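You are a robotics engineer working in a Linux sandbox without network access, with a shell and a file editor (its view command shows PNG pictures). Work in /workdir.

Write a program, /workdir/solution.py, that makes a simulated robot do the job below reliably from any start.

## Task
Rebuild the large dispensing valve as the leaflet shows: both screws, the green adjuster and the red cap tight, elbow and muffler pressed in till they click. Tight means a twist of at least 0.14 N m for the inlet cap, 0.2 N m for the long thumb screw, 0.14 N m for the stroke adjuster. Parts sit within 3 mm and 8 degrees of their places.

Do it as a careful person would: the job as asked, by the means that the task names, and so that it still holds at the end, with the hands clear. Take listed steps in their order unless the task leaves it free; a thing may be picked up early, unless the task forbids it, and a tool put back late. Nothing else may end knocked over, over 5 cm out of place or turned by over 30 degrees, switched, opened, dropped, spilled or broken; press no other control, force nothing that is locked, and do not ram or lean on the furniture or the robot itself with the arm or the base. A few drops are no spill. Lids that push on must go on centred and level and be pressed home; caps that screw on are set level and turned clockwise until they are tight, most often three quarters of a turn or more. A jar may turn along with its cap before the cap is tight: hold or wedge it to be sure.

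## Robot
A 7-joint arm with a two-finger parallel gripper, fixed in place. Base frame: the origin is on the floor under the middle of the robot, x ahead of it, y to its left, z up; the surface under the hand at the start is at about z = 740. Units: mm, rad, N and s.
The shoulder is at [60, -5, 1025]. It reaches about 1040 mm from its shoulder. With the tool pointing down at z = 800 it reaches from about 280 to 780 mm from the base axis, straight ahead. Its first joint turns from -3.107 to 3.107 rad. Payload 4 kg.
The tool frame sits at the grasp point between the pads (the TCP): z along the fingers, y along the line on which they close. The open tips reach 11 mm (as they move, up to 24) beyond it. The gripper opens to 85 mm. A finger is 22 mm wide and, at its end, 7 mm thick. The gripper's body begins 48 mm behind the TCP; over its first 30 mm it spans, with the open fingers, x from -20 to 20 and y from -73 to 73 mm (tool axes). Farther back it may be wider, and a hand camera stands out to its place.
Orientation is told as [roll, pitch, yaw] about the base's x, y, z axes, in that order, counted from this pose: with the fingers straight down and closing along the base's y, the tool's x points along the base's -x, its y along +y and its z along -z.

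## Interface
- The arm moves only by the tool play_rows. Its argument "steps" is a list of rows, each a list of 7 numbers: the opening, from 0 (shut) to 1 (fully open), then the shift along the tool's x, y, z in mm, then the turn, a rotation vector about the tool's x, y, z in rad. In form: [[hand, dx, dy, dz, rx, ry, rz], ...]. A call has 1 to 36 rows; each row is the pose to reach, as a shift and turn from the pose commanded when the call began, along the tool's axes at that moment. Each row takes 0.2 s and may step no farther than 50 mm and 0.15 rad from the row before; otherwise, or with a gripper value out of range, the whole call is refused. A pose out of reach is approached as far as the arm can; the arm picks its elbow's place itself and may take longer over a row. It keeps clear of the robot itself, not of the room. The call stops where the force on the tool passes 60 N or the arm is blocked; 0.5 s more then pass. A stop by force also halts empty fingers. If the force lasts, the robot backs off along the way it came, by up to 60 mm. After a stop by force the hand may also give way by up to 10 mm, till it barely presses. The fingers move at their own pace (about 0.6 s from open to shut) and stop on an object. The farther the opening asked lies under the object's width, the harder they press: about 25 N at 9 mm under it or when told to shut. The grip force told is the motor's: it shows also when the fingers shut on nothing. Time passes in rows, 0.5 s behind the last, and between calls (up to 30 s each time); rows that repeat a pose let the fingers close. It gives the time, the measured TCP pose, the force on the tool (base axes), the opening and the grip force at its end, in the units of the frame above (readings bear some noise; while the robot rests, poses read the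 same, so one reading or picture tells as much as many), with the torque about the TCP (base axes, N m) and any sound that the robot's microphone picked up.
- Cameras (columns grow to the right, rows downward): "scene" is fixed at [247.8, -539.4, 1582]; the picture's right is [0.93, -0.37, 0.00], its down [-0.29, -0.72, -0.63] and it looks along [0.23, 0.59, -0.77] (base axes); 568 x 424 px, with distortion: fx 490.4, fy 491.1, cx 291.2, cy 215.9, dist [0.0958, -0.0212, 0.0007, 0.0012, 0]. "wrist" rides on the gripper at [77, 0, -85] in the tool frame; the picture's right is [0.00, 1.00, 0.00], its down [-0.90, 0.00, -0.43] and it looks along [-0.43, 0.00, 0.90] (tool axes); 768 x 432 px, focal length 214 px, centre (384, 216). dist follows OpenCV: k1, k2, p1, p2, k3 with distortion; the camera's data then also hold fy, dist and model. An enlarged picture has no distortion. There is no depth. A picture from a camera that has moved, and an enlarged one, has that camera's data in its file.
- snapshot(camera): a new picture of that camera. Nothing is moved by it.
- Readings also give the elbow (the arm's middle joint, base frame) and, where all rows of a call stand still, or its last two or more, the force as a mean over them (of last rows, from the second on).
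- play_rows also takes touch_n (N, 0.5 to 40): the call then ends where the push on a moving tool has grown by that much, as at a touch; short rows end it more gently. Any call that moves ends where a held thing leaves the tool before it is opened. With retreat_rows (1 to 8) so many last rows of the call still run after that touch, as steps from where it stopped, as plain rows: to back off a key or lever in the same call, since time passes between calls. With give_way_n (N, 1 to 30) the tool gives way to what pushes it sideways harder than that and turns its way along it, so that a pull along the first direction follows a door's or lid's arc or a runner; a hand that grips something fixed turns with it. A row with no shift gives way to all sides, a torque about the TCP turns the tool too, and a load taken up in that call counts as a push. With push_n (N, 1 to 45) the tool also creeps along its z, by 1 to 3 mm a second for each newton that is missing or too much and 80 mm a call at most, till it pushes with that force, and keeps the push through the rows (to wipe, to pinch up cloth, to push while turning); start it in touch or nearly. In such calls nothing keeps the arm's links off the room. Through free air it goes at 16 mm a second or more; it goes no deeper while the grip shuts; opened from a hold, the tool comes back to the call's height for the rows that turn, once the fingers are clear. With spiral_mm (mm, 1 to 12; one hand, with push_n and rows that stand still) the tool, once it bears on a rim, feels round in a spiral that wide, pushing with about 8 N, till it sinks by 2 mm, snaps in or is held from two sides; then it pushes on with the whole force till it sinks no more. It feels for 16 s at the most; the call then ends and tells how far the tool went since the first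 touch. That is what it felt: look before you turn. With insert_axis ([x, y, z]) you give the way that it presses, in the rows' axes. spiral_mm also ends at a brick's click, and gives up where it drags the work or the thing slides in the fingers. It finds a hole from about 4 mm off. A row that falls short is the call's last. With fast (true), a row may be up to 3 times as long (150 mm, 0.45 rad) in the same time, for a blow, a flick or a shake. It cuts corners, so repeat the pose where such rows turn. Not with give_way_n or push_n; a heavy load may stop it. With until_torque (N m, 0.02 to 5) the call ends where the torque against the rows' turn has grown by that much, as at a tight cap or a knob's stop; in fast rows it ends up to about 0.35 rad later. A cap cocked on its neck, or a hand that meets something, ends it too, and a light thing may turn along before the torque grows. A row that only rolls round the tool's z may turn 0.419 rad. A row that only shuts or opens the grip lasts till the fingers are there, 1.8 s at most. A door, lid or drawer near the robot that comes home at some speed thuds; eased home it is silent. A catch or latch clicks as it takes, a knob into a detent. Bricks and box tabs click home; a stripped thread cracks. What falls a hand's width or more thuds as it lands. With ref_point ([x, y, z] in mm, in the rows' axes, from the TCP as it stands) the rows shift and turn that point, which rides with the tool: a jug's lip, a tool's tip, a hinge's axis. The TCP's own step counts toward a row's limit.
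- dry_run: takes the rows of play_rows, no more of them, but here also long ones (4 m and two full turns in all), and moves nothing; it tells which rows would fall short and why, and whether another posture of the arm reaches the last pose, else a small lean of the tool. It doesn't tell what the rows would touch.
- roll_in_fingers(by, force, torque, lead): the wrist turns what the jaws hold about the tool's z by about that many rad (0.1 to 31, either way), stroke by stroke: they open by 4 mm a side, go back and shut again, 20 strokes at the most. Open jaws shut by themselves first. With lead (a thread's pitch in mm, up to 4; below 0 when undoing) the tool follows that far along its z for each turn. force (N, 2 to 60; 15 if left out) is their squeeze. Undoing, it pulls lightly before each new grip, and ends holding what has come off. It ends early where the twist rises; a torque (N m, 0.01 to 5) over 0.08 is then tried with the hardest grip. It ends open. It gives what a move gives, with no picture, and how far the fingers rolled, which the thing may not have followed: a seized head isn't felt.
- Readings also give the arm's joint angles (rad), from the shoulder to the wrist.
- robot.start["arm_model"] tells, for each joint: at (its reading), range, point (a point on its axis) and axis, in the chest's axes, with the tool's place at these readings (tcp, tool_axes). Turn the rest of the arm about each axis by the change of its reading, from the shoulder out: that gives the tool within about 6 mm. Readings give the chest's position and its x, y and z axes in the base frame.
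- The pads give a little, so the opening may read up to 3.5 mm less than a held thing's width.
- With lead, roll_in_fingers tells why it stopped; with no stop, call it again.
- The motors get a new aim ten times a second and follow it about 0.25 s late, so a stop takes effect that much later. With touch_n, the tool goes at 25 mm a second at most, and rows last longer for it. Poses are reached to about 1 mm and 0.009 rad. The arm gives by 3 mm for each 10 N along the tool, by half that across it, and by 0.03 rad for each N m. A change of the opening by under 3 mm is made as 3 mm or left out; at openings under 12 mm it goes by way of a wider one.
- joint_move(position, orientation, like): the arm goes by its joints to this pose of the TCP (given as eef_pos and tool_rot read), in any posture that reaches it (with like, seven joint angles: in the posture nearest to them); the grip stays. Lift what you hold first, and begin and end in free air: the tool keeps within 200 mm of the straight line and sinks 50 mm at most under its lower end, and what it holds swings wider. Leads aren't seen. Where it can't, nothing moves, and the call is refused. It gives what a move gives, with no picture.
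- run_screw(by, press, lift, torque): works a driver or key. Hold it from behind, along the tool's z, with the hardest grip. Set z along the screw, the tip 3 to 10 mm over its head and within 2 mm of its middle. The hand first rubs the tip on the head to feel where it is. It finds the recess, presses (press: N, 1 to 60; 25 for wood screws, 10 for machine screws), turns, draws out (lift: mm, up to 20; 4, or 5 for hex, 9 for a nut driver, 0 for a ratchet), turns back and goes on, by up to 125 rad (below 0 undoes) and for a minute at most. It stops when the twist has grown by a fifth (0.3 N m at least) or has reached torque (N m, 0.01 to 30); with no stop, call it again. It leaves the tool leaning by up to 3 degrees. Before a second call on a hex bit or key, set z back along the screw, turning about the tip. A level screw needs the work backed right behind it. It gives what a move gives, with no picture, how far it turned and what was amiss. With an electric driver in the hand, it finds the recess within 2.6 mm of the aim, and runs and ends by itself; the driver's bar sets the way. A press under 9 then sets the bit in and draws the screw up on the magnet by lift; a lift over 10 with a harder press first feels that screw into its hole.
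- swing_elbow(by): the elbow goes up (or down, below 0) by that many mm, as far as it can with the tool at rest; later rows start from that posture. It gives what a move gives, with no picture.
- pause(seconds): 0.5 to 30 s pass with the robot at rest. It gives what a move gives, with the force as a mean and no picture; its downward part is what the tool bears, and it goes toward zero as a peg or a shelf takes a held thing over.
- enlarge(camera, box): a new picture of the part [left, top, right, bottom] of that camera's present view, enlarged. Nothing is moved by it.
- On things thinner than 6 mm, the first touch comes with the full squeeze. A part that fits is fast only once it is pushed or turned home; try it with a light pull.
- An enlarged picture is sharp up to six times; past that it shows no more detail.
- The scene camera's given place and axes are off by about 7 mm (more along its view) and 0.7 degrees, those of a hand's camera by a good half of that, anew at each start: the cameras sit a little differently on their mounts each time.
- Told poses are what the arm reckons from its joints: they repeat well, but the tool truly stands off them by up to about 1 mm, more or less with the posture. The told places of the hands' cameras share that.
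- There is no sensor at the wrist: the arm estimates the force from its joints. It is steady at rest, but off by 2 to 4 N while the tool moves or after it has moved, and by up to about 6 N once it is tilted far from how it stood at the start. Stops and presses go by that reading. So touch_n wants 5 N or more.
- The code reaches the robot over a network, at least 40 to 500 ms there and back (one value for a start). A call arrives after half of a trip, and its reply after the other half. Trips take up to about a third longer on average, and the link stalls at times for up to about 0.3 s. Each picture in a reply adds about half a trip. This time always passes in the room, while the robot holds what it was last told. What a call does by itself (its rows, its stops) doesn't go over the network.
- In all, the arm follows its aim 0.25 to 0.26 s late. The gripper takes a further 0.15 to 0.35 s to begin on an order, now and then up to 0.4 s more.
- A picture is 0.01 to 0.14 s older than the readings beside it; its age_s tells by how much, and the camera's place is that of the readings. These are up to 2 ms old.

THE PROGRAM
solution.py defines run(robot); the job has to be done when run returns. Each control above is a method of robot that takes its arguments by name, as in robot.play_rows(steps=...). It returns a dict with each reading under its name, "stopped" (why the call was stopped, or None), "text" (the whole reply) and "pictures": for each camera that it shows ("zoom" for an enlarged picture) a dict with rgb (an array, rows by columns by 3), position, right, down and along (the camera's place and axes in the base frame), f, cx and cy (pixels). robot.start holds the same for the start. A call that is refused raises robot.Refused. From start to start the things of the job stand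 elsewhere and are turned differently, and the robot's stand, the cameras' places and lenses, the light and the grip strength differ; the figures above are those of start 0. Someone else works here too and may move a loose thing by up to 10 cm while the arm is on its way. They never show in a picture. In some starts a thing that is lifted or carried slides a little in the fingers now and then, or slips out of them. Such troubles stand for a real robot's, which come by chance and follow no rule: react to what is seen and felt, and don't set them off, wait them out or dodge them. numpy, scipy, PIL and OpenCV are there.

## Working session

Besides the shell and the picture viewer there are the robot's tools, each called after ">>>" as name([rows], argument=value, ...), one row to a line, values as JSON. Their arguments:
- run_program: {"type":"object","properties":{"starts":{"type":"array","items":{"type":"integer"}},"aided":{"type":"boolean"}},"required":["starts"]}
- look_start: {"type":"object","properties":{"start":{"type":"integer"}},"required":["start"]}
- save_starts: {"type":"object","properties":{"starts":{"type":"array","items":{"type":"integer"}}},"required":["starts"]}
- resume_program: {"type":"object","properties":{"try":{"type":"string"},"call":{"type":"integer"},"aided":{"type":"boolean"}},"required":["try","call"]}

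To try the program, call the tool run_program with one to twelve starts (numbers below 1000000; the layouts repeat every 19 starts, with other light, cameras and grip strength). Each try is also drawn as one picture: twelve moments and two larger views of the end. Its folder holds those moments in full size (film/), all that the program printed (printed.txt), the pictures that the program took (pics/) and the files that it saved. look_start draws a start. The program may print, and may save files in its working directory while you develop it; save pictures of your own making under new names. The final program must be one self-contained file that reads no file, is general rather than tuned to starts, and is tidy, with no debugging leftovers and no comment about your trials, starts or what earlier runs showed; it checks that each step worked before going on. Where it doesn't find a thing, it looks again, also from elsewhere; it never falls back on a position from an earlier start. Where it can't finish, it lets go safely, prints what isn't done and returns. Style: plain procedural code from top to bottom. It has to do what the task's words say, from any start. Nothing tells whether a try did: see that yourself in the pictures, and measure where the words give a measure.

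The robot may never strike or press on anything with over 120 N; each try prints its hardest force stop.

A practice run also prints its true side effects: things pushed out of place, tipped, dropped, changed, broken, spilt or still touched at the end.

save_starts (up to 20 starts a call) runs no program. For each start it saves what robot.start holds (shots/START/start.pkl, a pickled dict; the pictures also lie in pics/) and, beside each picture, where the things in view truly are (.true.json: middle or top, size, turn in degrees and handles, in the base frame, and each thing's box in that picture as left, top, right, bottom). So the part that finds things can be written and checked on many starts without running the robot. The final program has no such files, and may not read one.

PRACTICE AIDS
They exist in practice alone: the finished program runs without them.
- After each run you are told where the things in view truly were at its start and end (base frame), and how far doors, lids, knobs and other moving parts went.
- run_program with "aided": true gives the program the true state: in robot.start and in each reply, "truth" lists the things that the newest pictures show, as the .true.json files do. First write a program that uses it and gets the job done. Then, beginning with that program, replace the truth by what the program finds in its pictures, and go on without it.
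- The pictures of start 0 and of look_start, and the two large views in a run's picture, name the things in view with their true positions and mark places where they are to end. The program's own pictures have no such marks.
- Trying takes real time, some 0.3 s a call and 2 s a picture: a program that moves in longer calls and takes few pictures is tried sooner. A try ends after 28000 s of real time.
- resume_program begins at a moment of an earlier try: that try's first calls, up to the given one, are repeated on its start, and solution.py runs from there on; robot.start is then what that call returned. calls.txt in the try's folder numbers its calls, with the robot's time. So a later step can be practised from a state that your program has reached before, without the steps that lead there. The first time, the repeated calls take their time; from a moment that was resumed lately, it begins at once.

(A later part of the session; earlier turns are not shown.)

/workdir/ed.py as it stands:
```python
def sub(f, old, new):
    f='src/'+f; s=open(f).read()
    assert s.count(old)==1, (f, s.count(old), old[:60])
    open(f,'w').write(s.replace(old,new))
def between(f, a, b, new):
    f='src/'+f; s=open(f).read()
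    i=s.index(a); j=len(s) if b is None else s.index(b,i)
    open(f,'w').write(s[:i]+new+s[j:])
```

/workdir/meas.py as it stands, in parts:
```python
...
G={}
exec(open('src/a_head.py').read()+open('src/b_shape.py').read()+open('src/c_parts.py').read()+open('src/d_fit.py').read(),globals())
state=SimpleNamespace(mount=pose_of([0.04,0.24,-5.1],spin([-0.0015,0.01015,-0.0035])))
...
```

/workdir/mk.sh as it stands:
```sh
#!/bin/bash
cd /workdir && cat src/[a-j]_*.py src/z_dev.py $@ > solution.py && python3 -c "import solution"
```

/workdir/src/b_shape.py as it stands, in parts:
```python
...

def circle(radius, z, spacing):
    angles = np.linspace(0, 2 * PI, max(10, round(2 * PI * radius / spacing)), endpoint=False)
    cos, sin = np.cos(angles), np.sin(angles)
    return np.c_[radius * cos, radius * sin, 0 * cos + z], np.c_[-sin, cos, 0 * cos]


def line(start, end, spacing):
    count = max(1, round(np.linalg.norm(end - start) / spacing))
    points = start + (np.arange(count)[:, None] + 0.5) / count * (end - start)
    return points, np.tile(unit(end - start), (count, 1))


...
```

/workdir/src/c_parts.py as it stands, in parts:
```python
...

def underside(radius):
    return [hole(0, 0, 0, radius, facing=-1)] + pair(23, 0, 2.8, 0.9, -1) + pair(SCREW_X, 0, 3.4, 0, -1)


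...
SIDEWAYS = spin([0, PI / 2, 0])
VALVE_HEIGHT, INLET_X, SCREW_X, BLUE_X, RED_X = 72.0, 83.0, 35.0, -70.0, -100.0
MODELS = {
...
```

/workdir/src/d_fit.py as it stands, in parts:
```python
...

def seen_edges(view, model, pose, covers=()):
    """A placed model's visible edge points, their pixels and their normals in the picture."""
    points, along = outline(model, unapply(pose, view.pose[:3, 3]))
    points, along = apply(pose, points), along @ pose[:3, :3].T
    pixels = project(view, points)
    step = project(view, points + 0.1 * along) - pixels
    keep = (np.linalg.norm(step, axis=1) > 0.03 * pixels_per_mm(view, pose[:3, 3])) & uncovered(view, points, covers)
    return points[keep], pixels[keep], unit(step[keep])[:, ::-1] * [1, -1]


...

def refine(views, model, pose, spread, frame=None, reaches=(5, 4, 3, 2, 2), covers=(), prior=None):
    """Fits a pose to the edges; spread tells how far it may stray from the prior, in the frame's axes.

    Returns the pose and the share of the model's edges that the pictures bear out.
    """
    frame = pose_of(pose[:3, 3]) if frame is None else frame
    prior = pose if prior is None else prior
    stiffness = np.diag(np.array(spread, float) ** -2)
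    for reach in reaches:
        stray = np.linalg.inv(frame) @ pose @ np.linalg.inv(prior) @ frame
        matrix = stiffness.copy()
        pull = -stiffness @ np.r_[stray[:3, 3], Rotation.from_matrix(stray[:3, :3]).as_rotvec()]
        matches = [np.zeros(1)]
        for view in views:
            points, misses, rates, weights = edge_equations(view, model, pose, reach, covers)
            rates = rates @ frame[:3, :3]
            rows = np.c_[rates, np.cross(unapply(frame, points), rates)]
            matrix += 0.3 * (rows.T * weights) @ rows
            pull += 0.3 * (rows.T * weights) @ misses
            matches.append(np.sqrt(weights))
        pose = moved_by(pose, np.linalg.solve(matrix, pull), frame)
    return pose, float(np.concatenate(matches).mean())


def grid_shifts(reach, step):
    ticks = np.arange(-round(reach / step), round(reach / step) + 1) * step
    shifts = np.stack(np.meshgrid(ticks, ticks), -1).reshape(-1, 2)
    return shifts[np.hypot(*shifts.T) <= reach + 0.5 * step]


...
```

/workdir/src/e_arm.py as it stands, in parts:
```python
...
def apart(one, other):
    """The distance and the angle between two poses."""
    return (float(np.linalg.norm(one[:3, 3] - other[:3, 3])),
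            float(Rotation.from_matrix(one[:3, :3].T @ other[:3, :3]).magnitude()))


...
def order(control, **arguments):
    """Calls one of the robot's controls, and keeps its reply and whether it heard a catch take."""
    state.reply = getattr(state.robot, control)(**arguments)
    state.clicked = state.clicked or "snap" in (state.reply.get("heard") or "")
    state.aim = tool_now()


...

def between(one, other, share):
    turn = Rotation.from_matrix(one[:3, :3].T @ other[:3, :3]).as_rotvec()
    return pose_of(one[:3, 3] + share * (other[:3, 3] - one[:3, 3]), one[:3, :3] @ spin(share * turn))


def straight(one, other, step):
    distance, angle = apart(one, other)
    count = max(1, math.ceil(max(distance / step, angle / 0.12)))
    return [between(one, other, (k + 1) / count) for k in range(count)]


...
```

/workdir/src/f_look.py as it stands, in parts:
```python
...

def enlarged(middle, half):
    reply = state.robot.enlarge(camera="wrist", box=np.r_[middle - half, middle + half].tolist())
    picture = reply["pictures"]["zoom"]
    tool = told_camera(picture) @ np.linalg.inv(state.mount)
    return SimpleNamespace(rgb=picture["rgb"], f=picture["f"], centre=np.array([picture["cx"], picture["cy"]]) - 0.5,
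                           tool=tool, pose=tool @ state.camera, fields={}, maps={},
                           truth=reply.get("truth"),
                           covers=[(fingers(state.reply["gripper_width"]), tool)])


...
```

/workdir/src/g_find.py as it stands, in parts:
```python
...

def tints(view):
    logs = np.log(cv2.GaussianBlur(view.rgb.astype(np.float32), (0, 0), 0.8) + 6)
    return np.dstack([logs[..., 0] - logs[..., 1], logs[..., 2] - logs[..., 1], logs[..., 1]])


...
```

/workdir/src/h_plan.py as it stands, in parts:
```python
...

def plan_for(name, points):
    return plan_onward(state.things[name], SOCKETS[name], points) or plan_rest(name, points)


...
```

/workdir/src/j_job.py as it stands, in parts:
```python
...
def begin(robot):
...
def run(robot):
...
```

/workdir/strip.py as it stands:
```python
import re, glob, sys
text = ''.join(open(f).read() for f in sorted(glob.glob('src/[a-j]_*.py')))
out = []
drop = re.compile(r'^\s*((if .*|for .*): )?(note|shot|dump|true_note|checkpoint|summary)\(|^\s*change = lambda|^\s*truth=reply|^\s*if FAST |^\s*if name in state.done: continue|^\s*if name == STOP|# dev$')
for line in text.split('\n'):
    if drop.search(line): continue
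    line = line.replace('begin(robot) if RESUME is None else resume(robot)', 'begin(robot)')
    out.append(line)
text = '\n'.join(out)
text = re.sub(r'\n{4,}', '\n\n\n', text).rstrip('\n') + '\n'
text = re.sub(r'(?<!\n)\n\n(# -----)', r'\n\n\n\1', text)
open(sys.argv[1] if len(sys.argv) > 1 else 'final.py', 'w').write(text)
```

```bash
cd /workdir && cat > e1.py <<'E'
from ed import *
sub('d_fit.py',''', covers=(), prior=None):
    """Fits a pose to the edges; spread tells how far it may stray from the prior, in the frame's axes.''',''', covers=()):
    """Fits a pose to the edges; spread tells how far it may stray, along and about the frame's axes.''')
sub('d_fit.py','''    prior = pose if prior is None else prior
    stiffness = np.diag(np.array(spread, float) ** -2)
''','''    prior, stiffness = pose, np.diag(np.array(spread, float) ** -2)
''')
E
PYTHONPATH=. python3 e1.py; ./mk.sh; python3 strip.py; awk 'length>120 {print NR": "length": "$0}' final.py
cat > lint.py <<'E'
import ast,sys,builtins,symtable
src=open('final.py').read(); tree=ast.parse(src)
top=set()
for n in tree.body:
    for m in ast.walk(n) if not isinstance(n,(ast.FunctionDef,ast.ClassDef)) else [n]:
        if isinstance(m,(ast.FunctionDef,ast.ClassDef)): top.add(m.name)
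        elif isinstance(m,ast.Name) and isinstance(m.ctx,ast.Store): top.add(m.id)
        elif isinstance(m,ast.alias): top.add((m.asname or m.name).split('.')[0])
loads={m.id for m in ast.walk(tree) if isinstance(m,ast.Name) and isinstance(m.ctx,ast.Load)}
print('unused top',sorted(top-loads))
def walk(t):
    for s in t.get_symbols():
        if s.is_global() and s.is_referenced() and s.get_name() not in top and not hasattr(builtins,s.get_name()): print('undefined',t.get_name(),s.get_name())
    for c in t.get_children(): walk(c)
walk(symtable.symtable(src,'f','exec'))
for f in ast.walk(tree):
    if isinstance(f,ast.FunctionDef):
        st={m.id for m in ast.walk(f) if isinstance(m,ast.Name) and isinstance(m.ctx,ast.Store)}|{a.arg for a in f.args.args}
        ld={m.id for m in ast.walk(f) if isinstance(m,ast.Name) and isinstance(m.ctx,ast.Load)}
        if st-ld-{'_'}: print('unused in',f.name,st-ld-{'_'})
attrs_l={m.attr for m in ast.walk(tree) if isinstance(m,ast.Attribute) and isinstance(m.ctx,ast.Load)}
kw={k.arg for m in ast.walk(tree) if isinstance(m,ast.Call) and getattr(m.func,'id','')=='SimpleNamespace' for k in m.keywords}|{m.attr for m in ast.walk(tree) if isinstance(m,ast.Attribute) and isinstance(m.ctx,ast.Store)}
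print('attrs never read',kw-attrs_l)
print('no doc',[f.name for f in tree.body if isinstance(f,ast.FunctionDef) and not ast.get_docstring(f)])
E
python3 lint.py; sed -n '/^# ---.* picking up/,$p' final.py
```

```text
unused top ['VALVE_HEIGHT', 'run']
attrs never read set()
no doc ['spin', 'pose_of', 'apply', 'unapply', 'unit', 'wrap', 'heading', 'block', 'circle', 'line', 'ring', 'through', 'pair', 'underside', 'dowels', 'rack', 'lying', 'rolled', 'project', 'in_frame', 'pixels_per_mm', 'sample', 'grid_shifts', 'yaw_of', 'tilt_of', 'bearing', 'raised', 'turned_about', 'tool_now', 'wrist_of', 'lowest', 'between', 'straight', 'set_opening', 'enlarged', 'tints', 'new_thing', 'hull_of', 'middle_of', 'kind_of', 'best_of', 'gap_from', 'around', 'tips_height', 'plan_onward', 'plan_for', 'stands_proud', 'begin', 'run']
# ---------------------------------------------------------------- picking up and setting down

def still_held():
    """Whether the fingers still hold their load."""
    if state.held and not -min(4.5, 0.7 * state.hold.squeeze) < state.reply["gripper_width"] - state.hold.width < 3:
        state.held, state.strayed_to = None, tool_now()[:3, 3]
        set_opening(state.reply["gripper_width"] + 10)
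    return state.held is not None


def descend(tool, snug):
    """Lowers the open fingers round a thing; where they fit snugly they feel for it to both sides."""
    for offset in (0, 0.9, -0.9, 1.8, -1.8) if snug else (0,):
        goal = tool @ pose_of(offset * Y)
        if offset:
            glide(raised(state.aim, 5))
            glide(raised(goal, state.aim[2, 3] - goal[2, 3]))
        if glide(goal, 2.5 if snug else 5, touch_n=8 if snug else 12) or tool_now()[2, 3] < goal[2, 3] + 2:
            return True
    return False


def way_out(thing):
    """The level shift that takes a held thing from under any clutter before it is lifted."""
    others = around(obstacles(state.held), thing.pose[:3, 3])

    def room_above(shift):
        return min(room_round(thing.model.solids, pose_of(shift + rise * UP) @ thing.pose, state.clutter)
                   for rise in (15, 30))

    def room_along(shift):
        return min(min(room_round(thing.model.solids, step @ thing.pose, others),
                       hand_room(step @ state.aim, state.hold.width, others))
                   for step in (pose_of(share * shift) for share in (0.3, 0.6, 1)))

    if room_above(0 * UP) > 8:
        return 0 * UP
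    return max([0 * UP, *circle(35, 0, 12)[0]], key=lambda shift: room_above(shift) + 4 * min(room_along(shift), 6))


def pick(name, grasp):
    """Looks at a thing from over it, takes it and lifts it; tells whether it is in the hand."""
    thing, hold = state.things[name], grasp.hold
    state.opening = grasp.opening
    depth = hull_of(thing)[:, 2].max() - tips_height(grasp.tool, hold.width)
    hover = within_reach(raised(grasp.tool, depth + 35))
    if not travel(hover) or not refit(look(hull_of(thing), 18), thing):
        return False
    yaws, planned = closing_yaws(thing, hold), grasp.tool @ grasp.grip
    moved = np.linalg.norm(apply(thing.pose, hold.point) - apply(planned, hold.point))
    if moved > 15 or apart(thing.pose, planned)[1] > 1 or not len(yaws):
        return False
    tool = grasp_at(thing, hold, min(yaws, key=lambda yaw: abs(wrap(yaw - yaw_of(grasp.tool)))), tilt_of(grasp.tool))
    play(straight(state.aim, raised(tool, depth + 10), 15))
    if not descend(tool, grasp.opening - hold.width < 5):
        glide(hover)
        return False
    set_opening(hold.width - hold.squeeze)
    state.held, state.hold, state.grip = name, hold, squared(np.linalg.inv(tool_now()) @ thing.pose, hold)
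    if 3 <= state.reply["gripper_width"] - hold.width < 14:
        # A thing that leans only turns square to the pads once it hangs free.
        play(straight(state.aim, raised(tool, 14), 4) + [raised(tool, 14)] * 3)
        if state.reply["gripper_width"] - hold.width >= 3:
            glide(tool, 4, touch_n=10)
    if state.reply["gripper_width"] < hold.width - 0.5 * hold.squeeze - 1:
        state.doubted.append((thing.kind, middle_of(thing)))
    if not still_held():
        glide(hover)
        return False
    shift = way_out(thing)
    if shift.any():
        glide(pose_of(shift + 2 * UP) @ state.aim, 5, touch_n=12)
    glide(raised(state.aim, 55 if thing.kind == "screw" else 30), 15)
    return still_held()


def let_go(pose):
    """Opens the fingers and lifts them off a thing that is left at a pose."""
    thing = state.things[state.held]
    thing.pose, state.held = pose, None
    set_opening(state.hold.width + 8)
    glide(raised(state.aim, max(10.0, hull_of(thing)[:, 2].max() + 15 - tips_height(state.aim, 0))), 15)


def fit_in_hand(view, model, taken, point, swings):
    """A held thing's pose in a picture, after a shift and one of some swings about the point that the pads hold.

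    One picture shows a shift across its rays only; a large one is taken for a slide up or down the pads.
    """
    closing = view.tool[:3, 1]
    across = unit(np.cross(closing, point - view.pose[:3, 3]))
    frame = pose_of(point, np.c_[np.cross(closing, across), closing, across])
    poses = [moved_by(taken, np.array([0, 0, 0, 0, swing, 0]), frame) for swing in swings]
    pose = search(view, model, poses, 7, view.covers, np.array([across, 0.12 * closing]))
    shift = (apply(pose, unapply(taken, point)) - point) @ across
    if abs(shift) > 1.2 and abs(across[2]) > 0.4:
        frame = pose_of(point, np.c_[np.cross(closing, UP), closing, UP])
        pose = pose_of(shift * (UP / across[2] - across)) @ pose
    spread = (0.03, 0.3, 3, 0.004, 0.05 if len(swings) > 1 else 0.001, 0.004)
    return refine([view], model, pose, spread, frame, (5, 4, 3, 2), view.covers)[0]


def measure_grip(view, margin):
    """Fits the held thing to a picture, as it was taken or, if that fits better by a margin, swung in the fingers."""
    thing, taken = state.things[state.held], view.tool @ state.grip
    point = apply(taken, state.hold.point)
    poses = [fit_in_hand(view, thing.model, taken, point, swings) for swings in ([0.0], np.linspace(-0.3, 0.3, 13))]
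    fits = [likeness(view, thing.model, pose, view.covers)[0] for pose in poses]
    swung = thing.kind in SWINGING and fits[1] > margin * fits[0]
    state.grip = np.linalg.inv(view.tool) @ poses[int(swung)]


def peck_for_hole(goal, slack):
    """Feels for the hole under a long thing, whose foot may have swung; tells whether it sank or was held in."""
    stop, held_in = raised(goal, state.aim[2, 3] - goal[2, 3]), 0
    beyond = max(-8.0, goal[2, 3] + slack - stop[2, 3])
    for forward, sideways in ((3, 0), (-3, 0), (0, 2), (0, -2), (6.5, 0), (-6.5, 0), (10, 0), (-10, 0)):
        aside = pose_of(forward * np.cross(stop[:3, 1], UP) + sideways * stop[:3, 1]) @ stop
        glide(raised(state.aim, stop[2, 3] + 4 - state.aim[2, 3]))
        glide(raised(aside, 4), 3, touch_n=10)
        glide(raised(aside, beyond), 1.5, touch_n=7)
        if not still_held():
            return False
        held_in += np.linalg.norm((tool_now() - aside)[:2, 3]) > 1.8
        if held_in == 2 or tool_now()[2, 3] < stop[2, 3] + 0.5 * beyond:
            glide(raised(stop, beyond), 1.5, touch_n=15)
            glide(goal, 2.5, touch_n=10)
            return still_held()
    return False


def lower(goal, slack=0.0):
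    """Lowers the held thing into a hole till the hand is at a pose, or within the slack; tells whether it went in."""

    def short():
        return tool_now()[2, 3] - goal[2, 3] - slack

    glide(goal, 2.5, touch_n=10)
    if not still_held():
        return False
    if state.hold.point[2] > 32:
        return short() < 4 or peck_for_hole(goal, slack)
    if short() > 2:
        rows = [[state.opening / FULLY_OPEN, 0, 0, 0, 0, 0, 0]] * 3
        order("play_rows", steps=rows, push_n=10, spiral_mm=4, insert_axis=(-state.aim[2, :3]).tolist())
    return still_held() and short() < 3.5


def set_down(release, goal):
    """Sets the held thing down, on the table or in a rack, in a pose from which it settles at a goal.

    Tells whether it stayed in the hand till there.
    """
    racked = is_racked(kind_of(state.held), goal)
    travel(raised(release @ np.linalg.inv(state.grip), 55 if racked else 20))
    if still_held():
        low = release_pose(state.hold, state.grip, raised(release, -0.5), TABLE - 1)
        if racked:
            lower(low)
        else:
            glide(low, 2.5, touch_n=6)
    if not still_held():
        return False
    let_go(goal)
    return True


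def insert(plan):
    """Carries the held thing over its socket, aims by a picture of both and lowers it; tells whether it went in."""
    thing, place = state.things[state.held], plan.place
    host = state.things[place.host]

    def over(host_pose):
        return raised(host_pose @ plan.spot, place.rise) @ np.linalg.inv(state.grip)

    for margin in (1.35, 1.1):
        arrived = travel(over(host.pose))
        if not still_held() or not arrived:
            return False
        mouth = apply(host.pose, [place.pose[0, 3], 0, place.mouth])
        view = look(np.vstack([apply(tool_now() @ state.grip, thing.model.hull), mouth + CORNERS * [20, 20, 0]]), 12)
        measure_grip(view, margin)
        covers = covers_round(view, host) + [(thing.model, view.tool @ state.grip)]
        if host.kind.endswith("rack"):
            host.pose = fit_resting(view, host, 5, 0.01, covers)
        host_pose = refine([view], host.model, host.pose, (0.5, 0.5, 0.05, 0.001, 0.001, 0.002), covers=covers)[0]
        low = release_pose(state.hold, state.grip, host_pose @ plan.spot, host_pose[2, 3] + place.mouth)
        slack = max(0.0, (host_pose @ plan.spot @ np.linalg.inv(state.grip))[2, 3] + place.slack - low[2, 3])
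        glide(over(host_pose), 5)
        glide(raised(state.aim, 4 - HOVER), 5)
        if lower(low, slack):
            return True
        if not state.held:
            return False
        glide(raised(state.aim, over(host_pose)[2, 3] - state.aim[2, 3]), 8)
    return False


# ---------------------------------------------------------------- the job

def height_in_place(name):
    """How far above its expected pose a part is seen in the valve; None where it isn't seen from any side."""
    thing, place = state.things[name], SOCKETS[name]
    host, hull = state.things[place.host], hull_of(thing)
    mouth = apply(host.pose, [place.pose[0, 3], 0, place.mouth])
    sunk = hull[:, 2].max() < mouth[2] + 5
    points = np.vstack([hull[hull[:, 2] > min(mouth[2], hull[:, 2].max() - 1)], mouth + CORNERS * [25, 25, 0]])
    heights = []
    for yaw in (PI / 2, PI, 3 * PI / 2):
        view = look_from(points, yaw, 0.3 if sunk else 0.6, 200, 10)
        host_pose = refine([view], host.model, host.pose, (0.5, 0.5, 0.05, 1e-4, 1e-4, 0.002),
                           covers=covers_round(view, host))[0]
        covers, expected = covers_round(view, thing), host_pose @ np.linalg.inv(host.pose) @ thing.pose
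        pose = search(view, thing.model, [raised(expected, rise) for rise in np.arange(-2, 13, 2)], 0.7, covers)
        pose = refine([view], thing.model, pose, (0.3, 0.3, 2, 1e-4, 1e-4, 0.02), covers=covers)[0]
        edges, colours = likeness(view, thing.model, pose, covers)
        if edges * math.sqrt(colours) > 0.2:
            heights.append(pose[2, 3] - expected[2, 3])
            if heights[-1] < SEATED:
                break
    return min(heights, default=None)


def turn_in_place(thing):
    """The angle by which a part in the valve is seen to be turned from its expected pose."""
    view = look_from(hull_of(thing), PI / 2, 0.1, 180, 15)
    covers = covers_round(view, thing)
    poses = [turned_about(thing.pose, thing.pose[:3, 3], turn) for turn in np.arange(-PI, PI, 0.1)]
    pose = search(view, thing.model, poses, 2, covers)
    pose = refine([view], thing.model, pose, (1, 1, 0.5, 1e-4, 1e-4, 0.1), covers=covers)[0]
    return wrap(heading(pose[:3, 0]) - heading(thing.pose[:3, 0]))


def point_elbow():
    """Turns the loose elbow in its socket till it points as the leaflet shows; tells whether it does."""
    thing = state.things["elbow"]
    axis, turn = thing.pose[:3, 3], turn_in_place(thing)
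    for _ in range(5):
        seen = new_thing("elbow", turned_about(thing.pose, axis, turn))
        options = grasps(seen, HOLDS["elbow"][:1], obstacles("elbow")) if abs(turn) > 0.055 else []
        if not options:
            break
        grasp = options[0]
        state.opening = grasp.opening
        if travel(raised(grasp.tool, 35)) and glide(grasp.tool, 5, touch_n=12):
            set_opening(grasp.hold.width - 4)
            angles = np.linspace(0, np.clip(-turn, -1, 1), 12)
            play([turned_about(grasp.tool, axis, angle) for angle in angles], touch_n=15)
            set_opening(grasp.hold.width + 8)
        glide(raised(state.aim, 35))
        turn = turn_in_place(thing)
    return abs(turn) < 0.12


def press(name, force):
    """Presses on a part's top with the shut fingertips, which go at most 14 mm into its socket."""
    thing, place = state.things[name], SOCKETS[name]
    top = max(hull_of(thing)[:, 2].max(), state.things[place.host].pose[2, 3] + place.mouth)
    tool = tool_pose(np.r_[thing.pose[:2, 3], top + tip_reach(0)], PI / 2)
    state.opening = 0.0
    if travel(raised(tool, 30)):
        if glide(raised(tool, 5), 2.5, touch_n=force):
            glide(raised(tool, -14), 1.2, touch_n=force)
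        glide(raised(tool, 30))


def twist_reached(asked):
    """The torque at which the last roll ended: the one asked for, or the one at which the fingers slipped."""
    reason = state.reply["stopped"] or ""
    told = re.search(r"([0-9.]+) N m", reason)
    return float(told[1]) if told else asked if "torque" in reason else 0.0


def tighten(name):
    """Takes a standing part from above and turns it in; tells whether it has twice borne more than its torque."""
    thing, place = state.things[name], SOCKETS[name]
    hold, asked = HOLDS[thing.kind][0], 1.5 * place.torque
    tool = grasp_at(thing, hold, 3 * PI / 2, 0.0)
    state.opening = hold.width + 12
    if not travel(raised(tool, 35)) or not glide(tool, 5, touch_n=12):
        return False
    to_go, proofs = 2 * PI * place.slack / place.lead, 0
    for _ in range(7):
        order("roll_in_fingers", by=31, force=40 if proofs or to_go < -PI else 15, torque=asked, lead=place.lead)
        to_go -= state.reply["fingers rolled"]
        proofs += twist_reached(asked) > 1.1 * place.torque
        if proofs == 2 or "nothing" in (state.reply["stopped"] or ""):
            break
    glide(raised(state.aim, 35))
    return proofs == 2


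def move_aside(name):
    """Moves a loose part to a roomy spot from which it can go on; tells whether it got there."""
    plan = plan_rest(name, obstacles(name), 100)
    if plan is None:
        return False
    if pick(name, plan.grasp) and set_down(plan.release, plan.goal):
        return True
    look_for(name)
    return False


def push_clear(name):
    """Pushes a hemmed-in part towards the open with the shut fingertips; tells whether there was a way to."""
    plan = plan_push(name)
    if plan is None:
        return False
    over, behind, after = plan
    state.opening = 0.0
    state.failed.append(behind)
    if travel(over) and glide(behind, 5, touch_n=10):
        glide(after, 5, touch_n=12)
    state.strayed_to = middle_of(state.things[name]) + tool_now()[:3, 3] - behind[:3, 3]
    glide(pose_of(over[:3, 3] - behind[:3, 3]) @ state.aim, 5, touch_n=12)
    return True


def neighbours(name):
    """The loose parts close to a part, the nearest first."""
    near = spatial.cKDTree(hull_of(state.things[name]))
    gaps = {other: near.query(hull_of(thing)[::5])[0].min() for other, thing in state.things.items()
            if other in SOCKETS and other != name and other not in state.done}
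    return sorted((other for other in gaps if gaps[other] < 70), key=gaps.get)


def make_room(name):
    """Moves a neighbour of a hemmed-in part where that helps, or else the part; tells whether there was a way to."""
    near = neighbours(name)
    if near and plan_for(name, obstacles(name, *near)) and any(move_aside(other) for other in near):
        return True
    return push_clear(name)


def bring(name):
    """Takes a part into its socket, by way of another resting place where the hand needs one.

    Tells whether it was felt to go in; if not, it has slipped from the fingers right over the socket.
    """
    place, lost = SOCKETS[name], name not in state.things
    seated = raised(home_of(name), place.slack)
    for _ in range(16):
        if lost and not look_for(name):
            raise Unfinished(f"the {name} can't be found")
        thing, plan = state.things[name], plan_for(name, obstacles(name)) or plan_close(name)
        if plan is None:
            if not make_room(name):
                state.doubted.append((thing.kind, middle_of(thing)))
            lost = True
            continue
        lost, state.clicked = not pick(name, plan.grasp), False
        if lost:
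            state.failed.append(plan.grasp.tool)
        elif plan.place is None:
            lost = not set_down(plan.release, plan.goal)
        elif insert(plan):
            let_go(seated if plan.place is place else state.things[plan.place.host].pose @ plan.spot)
            if plan.place is place:
                return True
        elif state.held:
            state.failed.append(plan.low)
            lost = not set_down(thing.pose, thing.pose)
        elif plan.place is place and np.linalg.norm((state.strayed_to - plan.low[:3, 3])[:2]) < 12:
            thing.pose = seated
            return False
        else:
            lost = True
    raise Unfinished(f"the {name} can't be got into its place")


def put_in(name):
    """Brings a part into its socket, anew if it has fallen out; gives the height by which it is seen to stand proud."""
    state.failed = []
    for _ in range(3):
        felt = bring(name)
        thing = state.things[name]
        # The seat lies too deep to show, but the lantern ring only goes home over a seat that is home.
        height = height_in_place(name) if name != "seat" else 0.0 if felt else None
        if name == "buffer ring" and height is None:
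            press(name, 12)
            height = height_in_place(name)
        if height is not None:
            return height
        state.doubted.append((thing.kind, middle_of(thing)))
        if not look_for(name):
            if not felt and name != "seat":
                break
            print(f"The {name} doesn't show in its place, but it was let down there and lies nowhere else.")
            state.things[name] = thing
            return 0.0
    raise Unfinished(f"the {name} doesn't stay in its place")


def stands_proud(name):
    return (height_in_place(name) or 0.0) > SEATED


def install(name):
    """Puts a part in, makes it fast where it has a thread or a catch, and checks that it sits in its place."""
    place = SOCKETS[name]
    if put_in(name) > SEATED:
        press(name, 12)
        if stands_proud(name):
            raise Unfinished(f"the {name} doesn't sit in its place")
    if place.lead:
        if not (tighten(name) or tighten(name)):
            raise Unfinished(f"the {name} doesn't get tight")
    elif place.slack:
        if name == "elbow" and not point_elbow():
            print("Not done: the elbow doesn't point as the leaflet shows.")
        for force in (24, 32, 40):
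            if not state.clicked:
                press(name, force)
        if not state.clicked:
            raise Unfinished(f"the {name} doesn't click home")
    if place.slack:
        state.things[name].pose = raised(state.things[name].pose, -place.slack)
        if stands_proud(name):
            raise Unfinished(f"the {name} hasn't gone all the way in")
    state.done.append(name)


def begin(robot):
    picture = robot.start["pictures"]["wrist"]
    state.robot, state.reply = robot, robot.start
    state.aim, state.opening = tool_now(), FULLY_OPEN
    state.camera = state.mount = np.linalg.inv(state.aim) @ told_camera(picture)
    state.focal, state.frame = picture["f"], np.array(picture["rgb"].shape[1::-1], float)
    state.things, state.clutter, state.done, state.failed, state.doubted = {}, np.zeros((0, 3)), [], [], []
    state.table_top = np.zeros((0, 2))
    state.held = state.hold = state.grip = state.strayed_to = None
    state.clicked = False
    unwind()


def withdraw():
    """Puts back whatever is still in the hand, and takes the hand up and away from the work."""
    if state.held:
        set_down(state.things[state.held].pose, state.things[state.held].pose)
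    travel(HOME)


def run(robot):
    begin(robot)
    try:
        for shift in (0, 1, -1):
            if "valve" not in state.things:
                take_stock(shift)
        if "valve" not in state.things:
            raise Unfinished("the valve can't be found")
        hemmed_in = [name for name in SOCKETS if name in state.things and not plan_for(name, foreseen(name))]
        for name in SOCKETS:
            hemmed_in = [other for other in hemmed_in
                         if other != name and other in state.things and not move_aside(other)]
            install(name)
    except (Unfinished, robot.Refused) as reason:
        print(f"Stopped: {reason}. Not done: {', '.join(name for name in SOCKETS if name not in state.done)}.")
    withdraw()
```

```bash
cd /workdir; ls runs | tr '\n' ' '; for d in runs/0{2[0-9],3[0-4]}_*; do n=$(grep -c LOST $d/log.txt 2>/dev/null); s=$(grep -h Stopped $d/printed.txt | cut -c1-70); echo "$d $n $(grep -h LOST $d/log.txt | awk '{for(i=1;i<=NF;i++) if($i=="LOST") printf "%s,", $(i+1)}') $s"; done
```

```text
03:10 run 031 (8 starts) all stalled after calibration -> 'simulator could not run'; probably memory. use <=6 starts
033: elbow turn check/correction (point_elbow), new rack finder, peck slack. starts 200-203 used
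007_start0 007_start1 007_start14 007_start15 007_start18 007_start2 007_start3 007_start4 007_start5 007_start6 007_start7 007_start9 008_start13 008_start14 008_start15 008_start16 008_start2 008_start4 008_start5 008_start9 009_start0 010_start0 011_start0 012_start0 013_start0 014_start0 015_start0 016_start0 017_start0 019_start19 019_start20 019_start21 019_start22 019_start23 019_start24 019_start25 019_start26 019_start27 019_start28 020_start29 020_start30 020_start31 020_start32 020_start33 020_start34 020_start35 020_start36 020_start37 021_start29 021_start30 021_start32 021_start33 021_start34 021_start35 022_start22 022_start24 022_start29 022_start32 022_start33 022_start38 023_start39 023_start40 023_start41 023_start42 023_start43 023_start44 023_start45 024_start34 024_start37 024_start42 024_start46 024_start47 024_start48 024_start49 025_start50 025_start51 025_start52 025_start54 025_start55 025_start57 026_start58 026_start60 026_start66 026_start71 026_start72 026_start73 026_start75 027_start76 027_start78 027_start80 027_start81 027_start82 027_start83 027_start84 028_start77 028_start85 028_start86 028_start87 028_start88 028_start89 028_start91 028_start93 029_start107 029_start96 030_start119 030_start126 031_start117 031_start123 031_start128 031_start129 031_start130 031_start132 031_start134 031_start145 032_start136 032_start147 032_start148 032_start149 032_start151 032_start153 032_start164 033_start200 033_start201 033_start202 033_start203 034_start209 034_start211 034_start213 034_start214 034_start215 034_start216 034_start217 035_start230 035_start234 036_start235 036_start236 037_start236 037_start237 037_start238 runs/020_start29   
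runs/020_start30   
runs/020_start31 0  
runs/020_start32 0  
runs/020_start33   
runs/020_start34 0  
runs/020_start35   
runs/020_start36 0  
runs/020_start37 0  
runs/021_start29 0  Stopped: the seat doesn't sit in its place. Not done: seat, lantern ri
runs/021_start30 0  Stopped: the seat doesn't sit in its place. Not done: seat, lantern ri
runs/021_start32 0  Stopped: the seat doesn't sit in its place. Not done: seat, lantern ri
runs/021_start33 0  Stopped: the hand finds no way to take the seat. Not done: seat, lante
runs/021_start34 0  Stopped: the hand finds no way to take the seat. Not done: seat, lante
runs/021_start35 0  Stopped: the seat doesn't sit in its place. Not done: seat, lantern ri
runs/022_start22 0  Stopped: the hand finds no way to take the piston. Not done: piston, s
runs/022_start24 0  Stopped: the second screw can't be found. Not done: second screw, adju
runs/022_start29 0  Stopped: the elbow didn't get into its place. Not done: elbow, muffler
runs/022_start32 0  Stopped: the hand finds no way to take the adjuster. Not done: adjuste
runs/022_start33 0  Stopped: the hand finds no way to take the piston. Not done: piston, s
runs/022_start38 0  
runs/023_start39 0  
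runs/023_start40 0  
runs/023_start41 0  
runs/023_start42 0  
runs/023_start43 0  
runs/023_start44 0  
runs/023_start45 0  
runs/024_start34 0  
runs/024_start37 0  
runs/024_start42 0  
runs/024_start46 0  
runs/024_start47 0  
runs/024_start48 0  
runs/024_start49 0  
runs/025_start50 0  
runs/025_start51 0  
runs/025_start52 0  
runs/025_start54 0  
runs/025_start55 0  
runs/025_start57 0  
runs/026_start58 0  Stopped: the cup can't be got into its place. Not done: cup, cover, fi
runs/026_start60 2 elbow,elbow, 
runs/026_start66 2 cover,first, 
runs/026_start71 0  
runs/026_start72 11 piston,elbow,elbow,elbow,elbow,elbow,elbow,elbow,elbow,elbow,elbow, Stopped: the elbow can't be got into its place. Not done: elbow, muffl
runs/026_start73 0  
runs/026_start75 3 lantern,cylinder,cylinder, 
runs/027_start76 3 second,elbow,muffler, 
runs/027_start78 1 seat, 
runs/027_start80 0  
runs/027_start81 0  
runs/027_start82 5 seat,seat,piston,second,elbow, 
runs/027_start83 0  
runs/027_start84 0  
runs/028_start77 2 plate,spring, Stopped: the spring can't be found. Not done: spring, cup, cover, firs
runs/028_start85 1 elbow, Stopped: the elbow can't be got into its place. Not done: elbow, muffl
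runs/028_start86 2 piston,adjuster, Stopped: the adjuster doesn't get tight. Not done: adjuster, elbow, mu
runs/028_start87 1 first, Stopped: the elbow can't be got into its place. Not done: elbow, muffl
runs/028_start88 0  
runs/028_start89 2 strainer,second, Stopped: the second screw can't be got into its place. Not done: secon
runs/028_start91 4 seat,second,elbow,elbow, Stopped: the elbow can't be found. Not done: elbow, muffler.
runs/028_start93 1 plate, Stopped: the elbow doesn't stay in its place. Not done: elbow, muffler
runs/029_start107 5 strainer,cap,seat,lantern,packing, 
runs/029_start96 6 strainer,cap,seat,lantern,lantern,packing, 
runs/030_start119 8 strainer,cap,seat,lantern,packing,plate,cylinder,cylinder, Stopped: one survey is enough. Not done: cylinder, buffer ring, piston
runs/030_start126 17 strainer,cap,seat,lantern,lantern,packing,cylinder,buffer,piston,spring,cup,cover,first,second,adjuster,elbow,muffler, 
runs/031_start117 0  
runs/031_start123 0  
runs/031_start128 0  
runs/031_start129 0  
runs/031_start130 0  
runs/031_start132 0  
runs/031_start134 0  
runs/031_start145 0  
runs/032_start136 2 piston,adjuster, 
runs/032_start147 0  
runs/032_start148 4 strainer,packing,cylinder,piston, 
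runs/032_start149 0  
runs/032_start151 1 muffler, 
runs/032_start153 0  
runs/032_start164 3 lantern,plate,adjuster, 
runs/033_start200 0  
runs/033_start201 0  
runs/033_start202 2 elbow,elbow, 
runs/033_start203 1 elbow, 
runs/034_start209 2 cover,elbow, 
runs/034_start211 1 spring, 
runs/034_start213 1 piston, 
runs/034_start214 0  
runs/034_start215 4 strainer,cylinder,cylinder,cylinder, Stopped: the cylinder can't be found. Not done: cylinder, buffer ring,
runs/034_start216 2 plate,adjuster, 
runs/034_start217 0  grep: runs/020_start29/log.txt: No such file or directory
grep: runs/020_start30/log.txt: No such file or directory
grep: runs/020_start33/log.txt: No such file or directory
grep: runs/020_start35/log.txt: No such file or directory
```

```bash
cd /workdir && cat > e1.py <<'E'
from ed import *
sub('c_parts.py','VALVE_HEIGHT, INLET_X, SCREW_X, BLUE_X, RED_X = 72.0, 83.0,','INLET_X, SCREW_X, BLUE_X, RED_X = 83.0,')
def doc(f, head, text):
    sub(f, head + '\n', head + '\n    """' + text + '"""\n')
doc('b_shape.py','def circle(radius, z, spacing):','Points along a level circle, and its direction at each.')
doc('b_shape.py','def line(start, end, spacing):','Points along a line, and its direction at each.')
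doc('c_parts.py','def underside(radius):','The holes in the foot of a block: its bore and those for the dowels and the screws.')
doc('d_fit.py','def grid_shifts(reach, step):','The points of a square grid within a disc.')
doc('e_arm.py','def between(one, other, share):','The pose that lies a share of the way from one pose to another.')
doc('e_arm.py','def straight(one, other, step):','Poses along a straight way, at most a step apart.')
doc('f_look.py','def enlarged(middle, half):',"A part of the hand camera's view, with the poses of the camera and of the tool that go with it.")
doc('g_find.py','def tints(view):',"Each pixel's log(red / green), log(blue / green) and log(green).")
doc('h_plan.py','def plan_for(name, points):',"A plan for a part's next move, whether into its socket or towards a pose from which it can get there.")
doc('j_job.py','def begin(robot):',"Sets up the program's state, and brings the arm home.")
doc('j_job.py','def run(robot):',"Finds the things, moves aside those that would get hemmed in, and installs the parts in the leaflet's order.")
E
PYTHONPATH=. python3 e1.py; ./mk.sh; python3 strip.py; python3 lint.py; awk 'length>120' final.py
```

```text
unused top ['run']
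attrs never read set()
no doc ['spin', 'pose_of', 'apply', 'unapply', 'unit', 'wrap', 'heading', 'block', 'ring', 'through', 'pair', 'dowels', 'rack', 'lying', 'rolled', 'project', 'in_frame', 'pixels_per_mm', 'sample', 'yaw_of', 'tilt_of', 'bearing', 'raised', 'turned_about', 'tool_now', 'wrist_of', 'lowest', 'set_opening', 'new_thing', 'hull_of', 'middle_of', 'kind_of', 'best_of', 'gap_from', 'around', 'tips_height', 'plan_onward', 'stands_proud']
```

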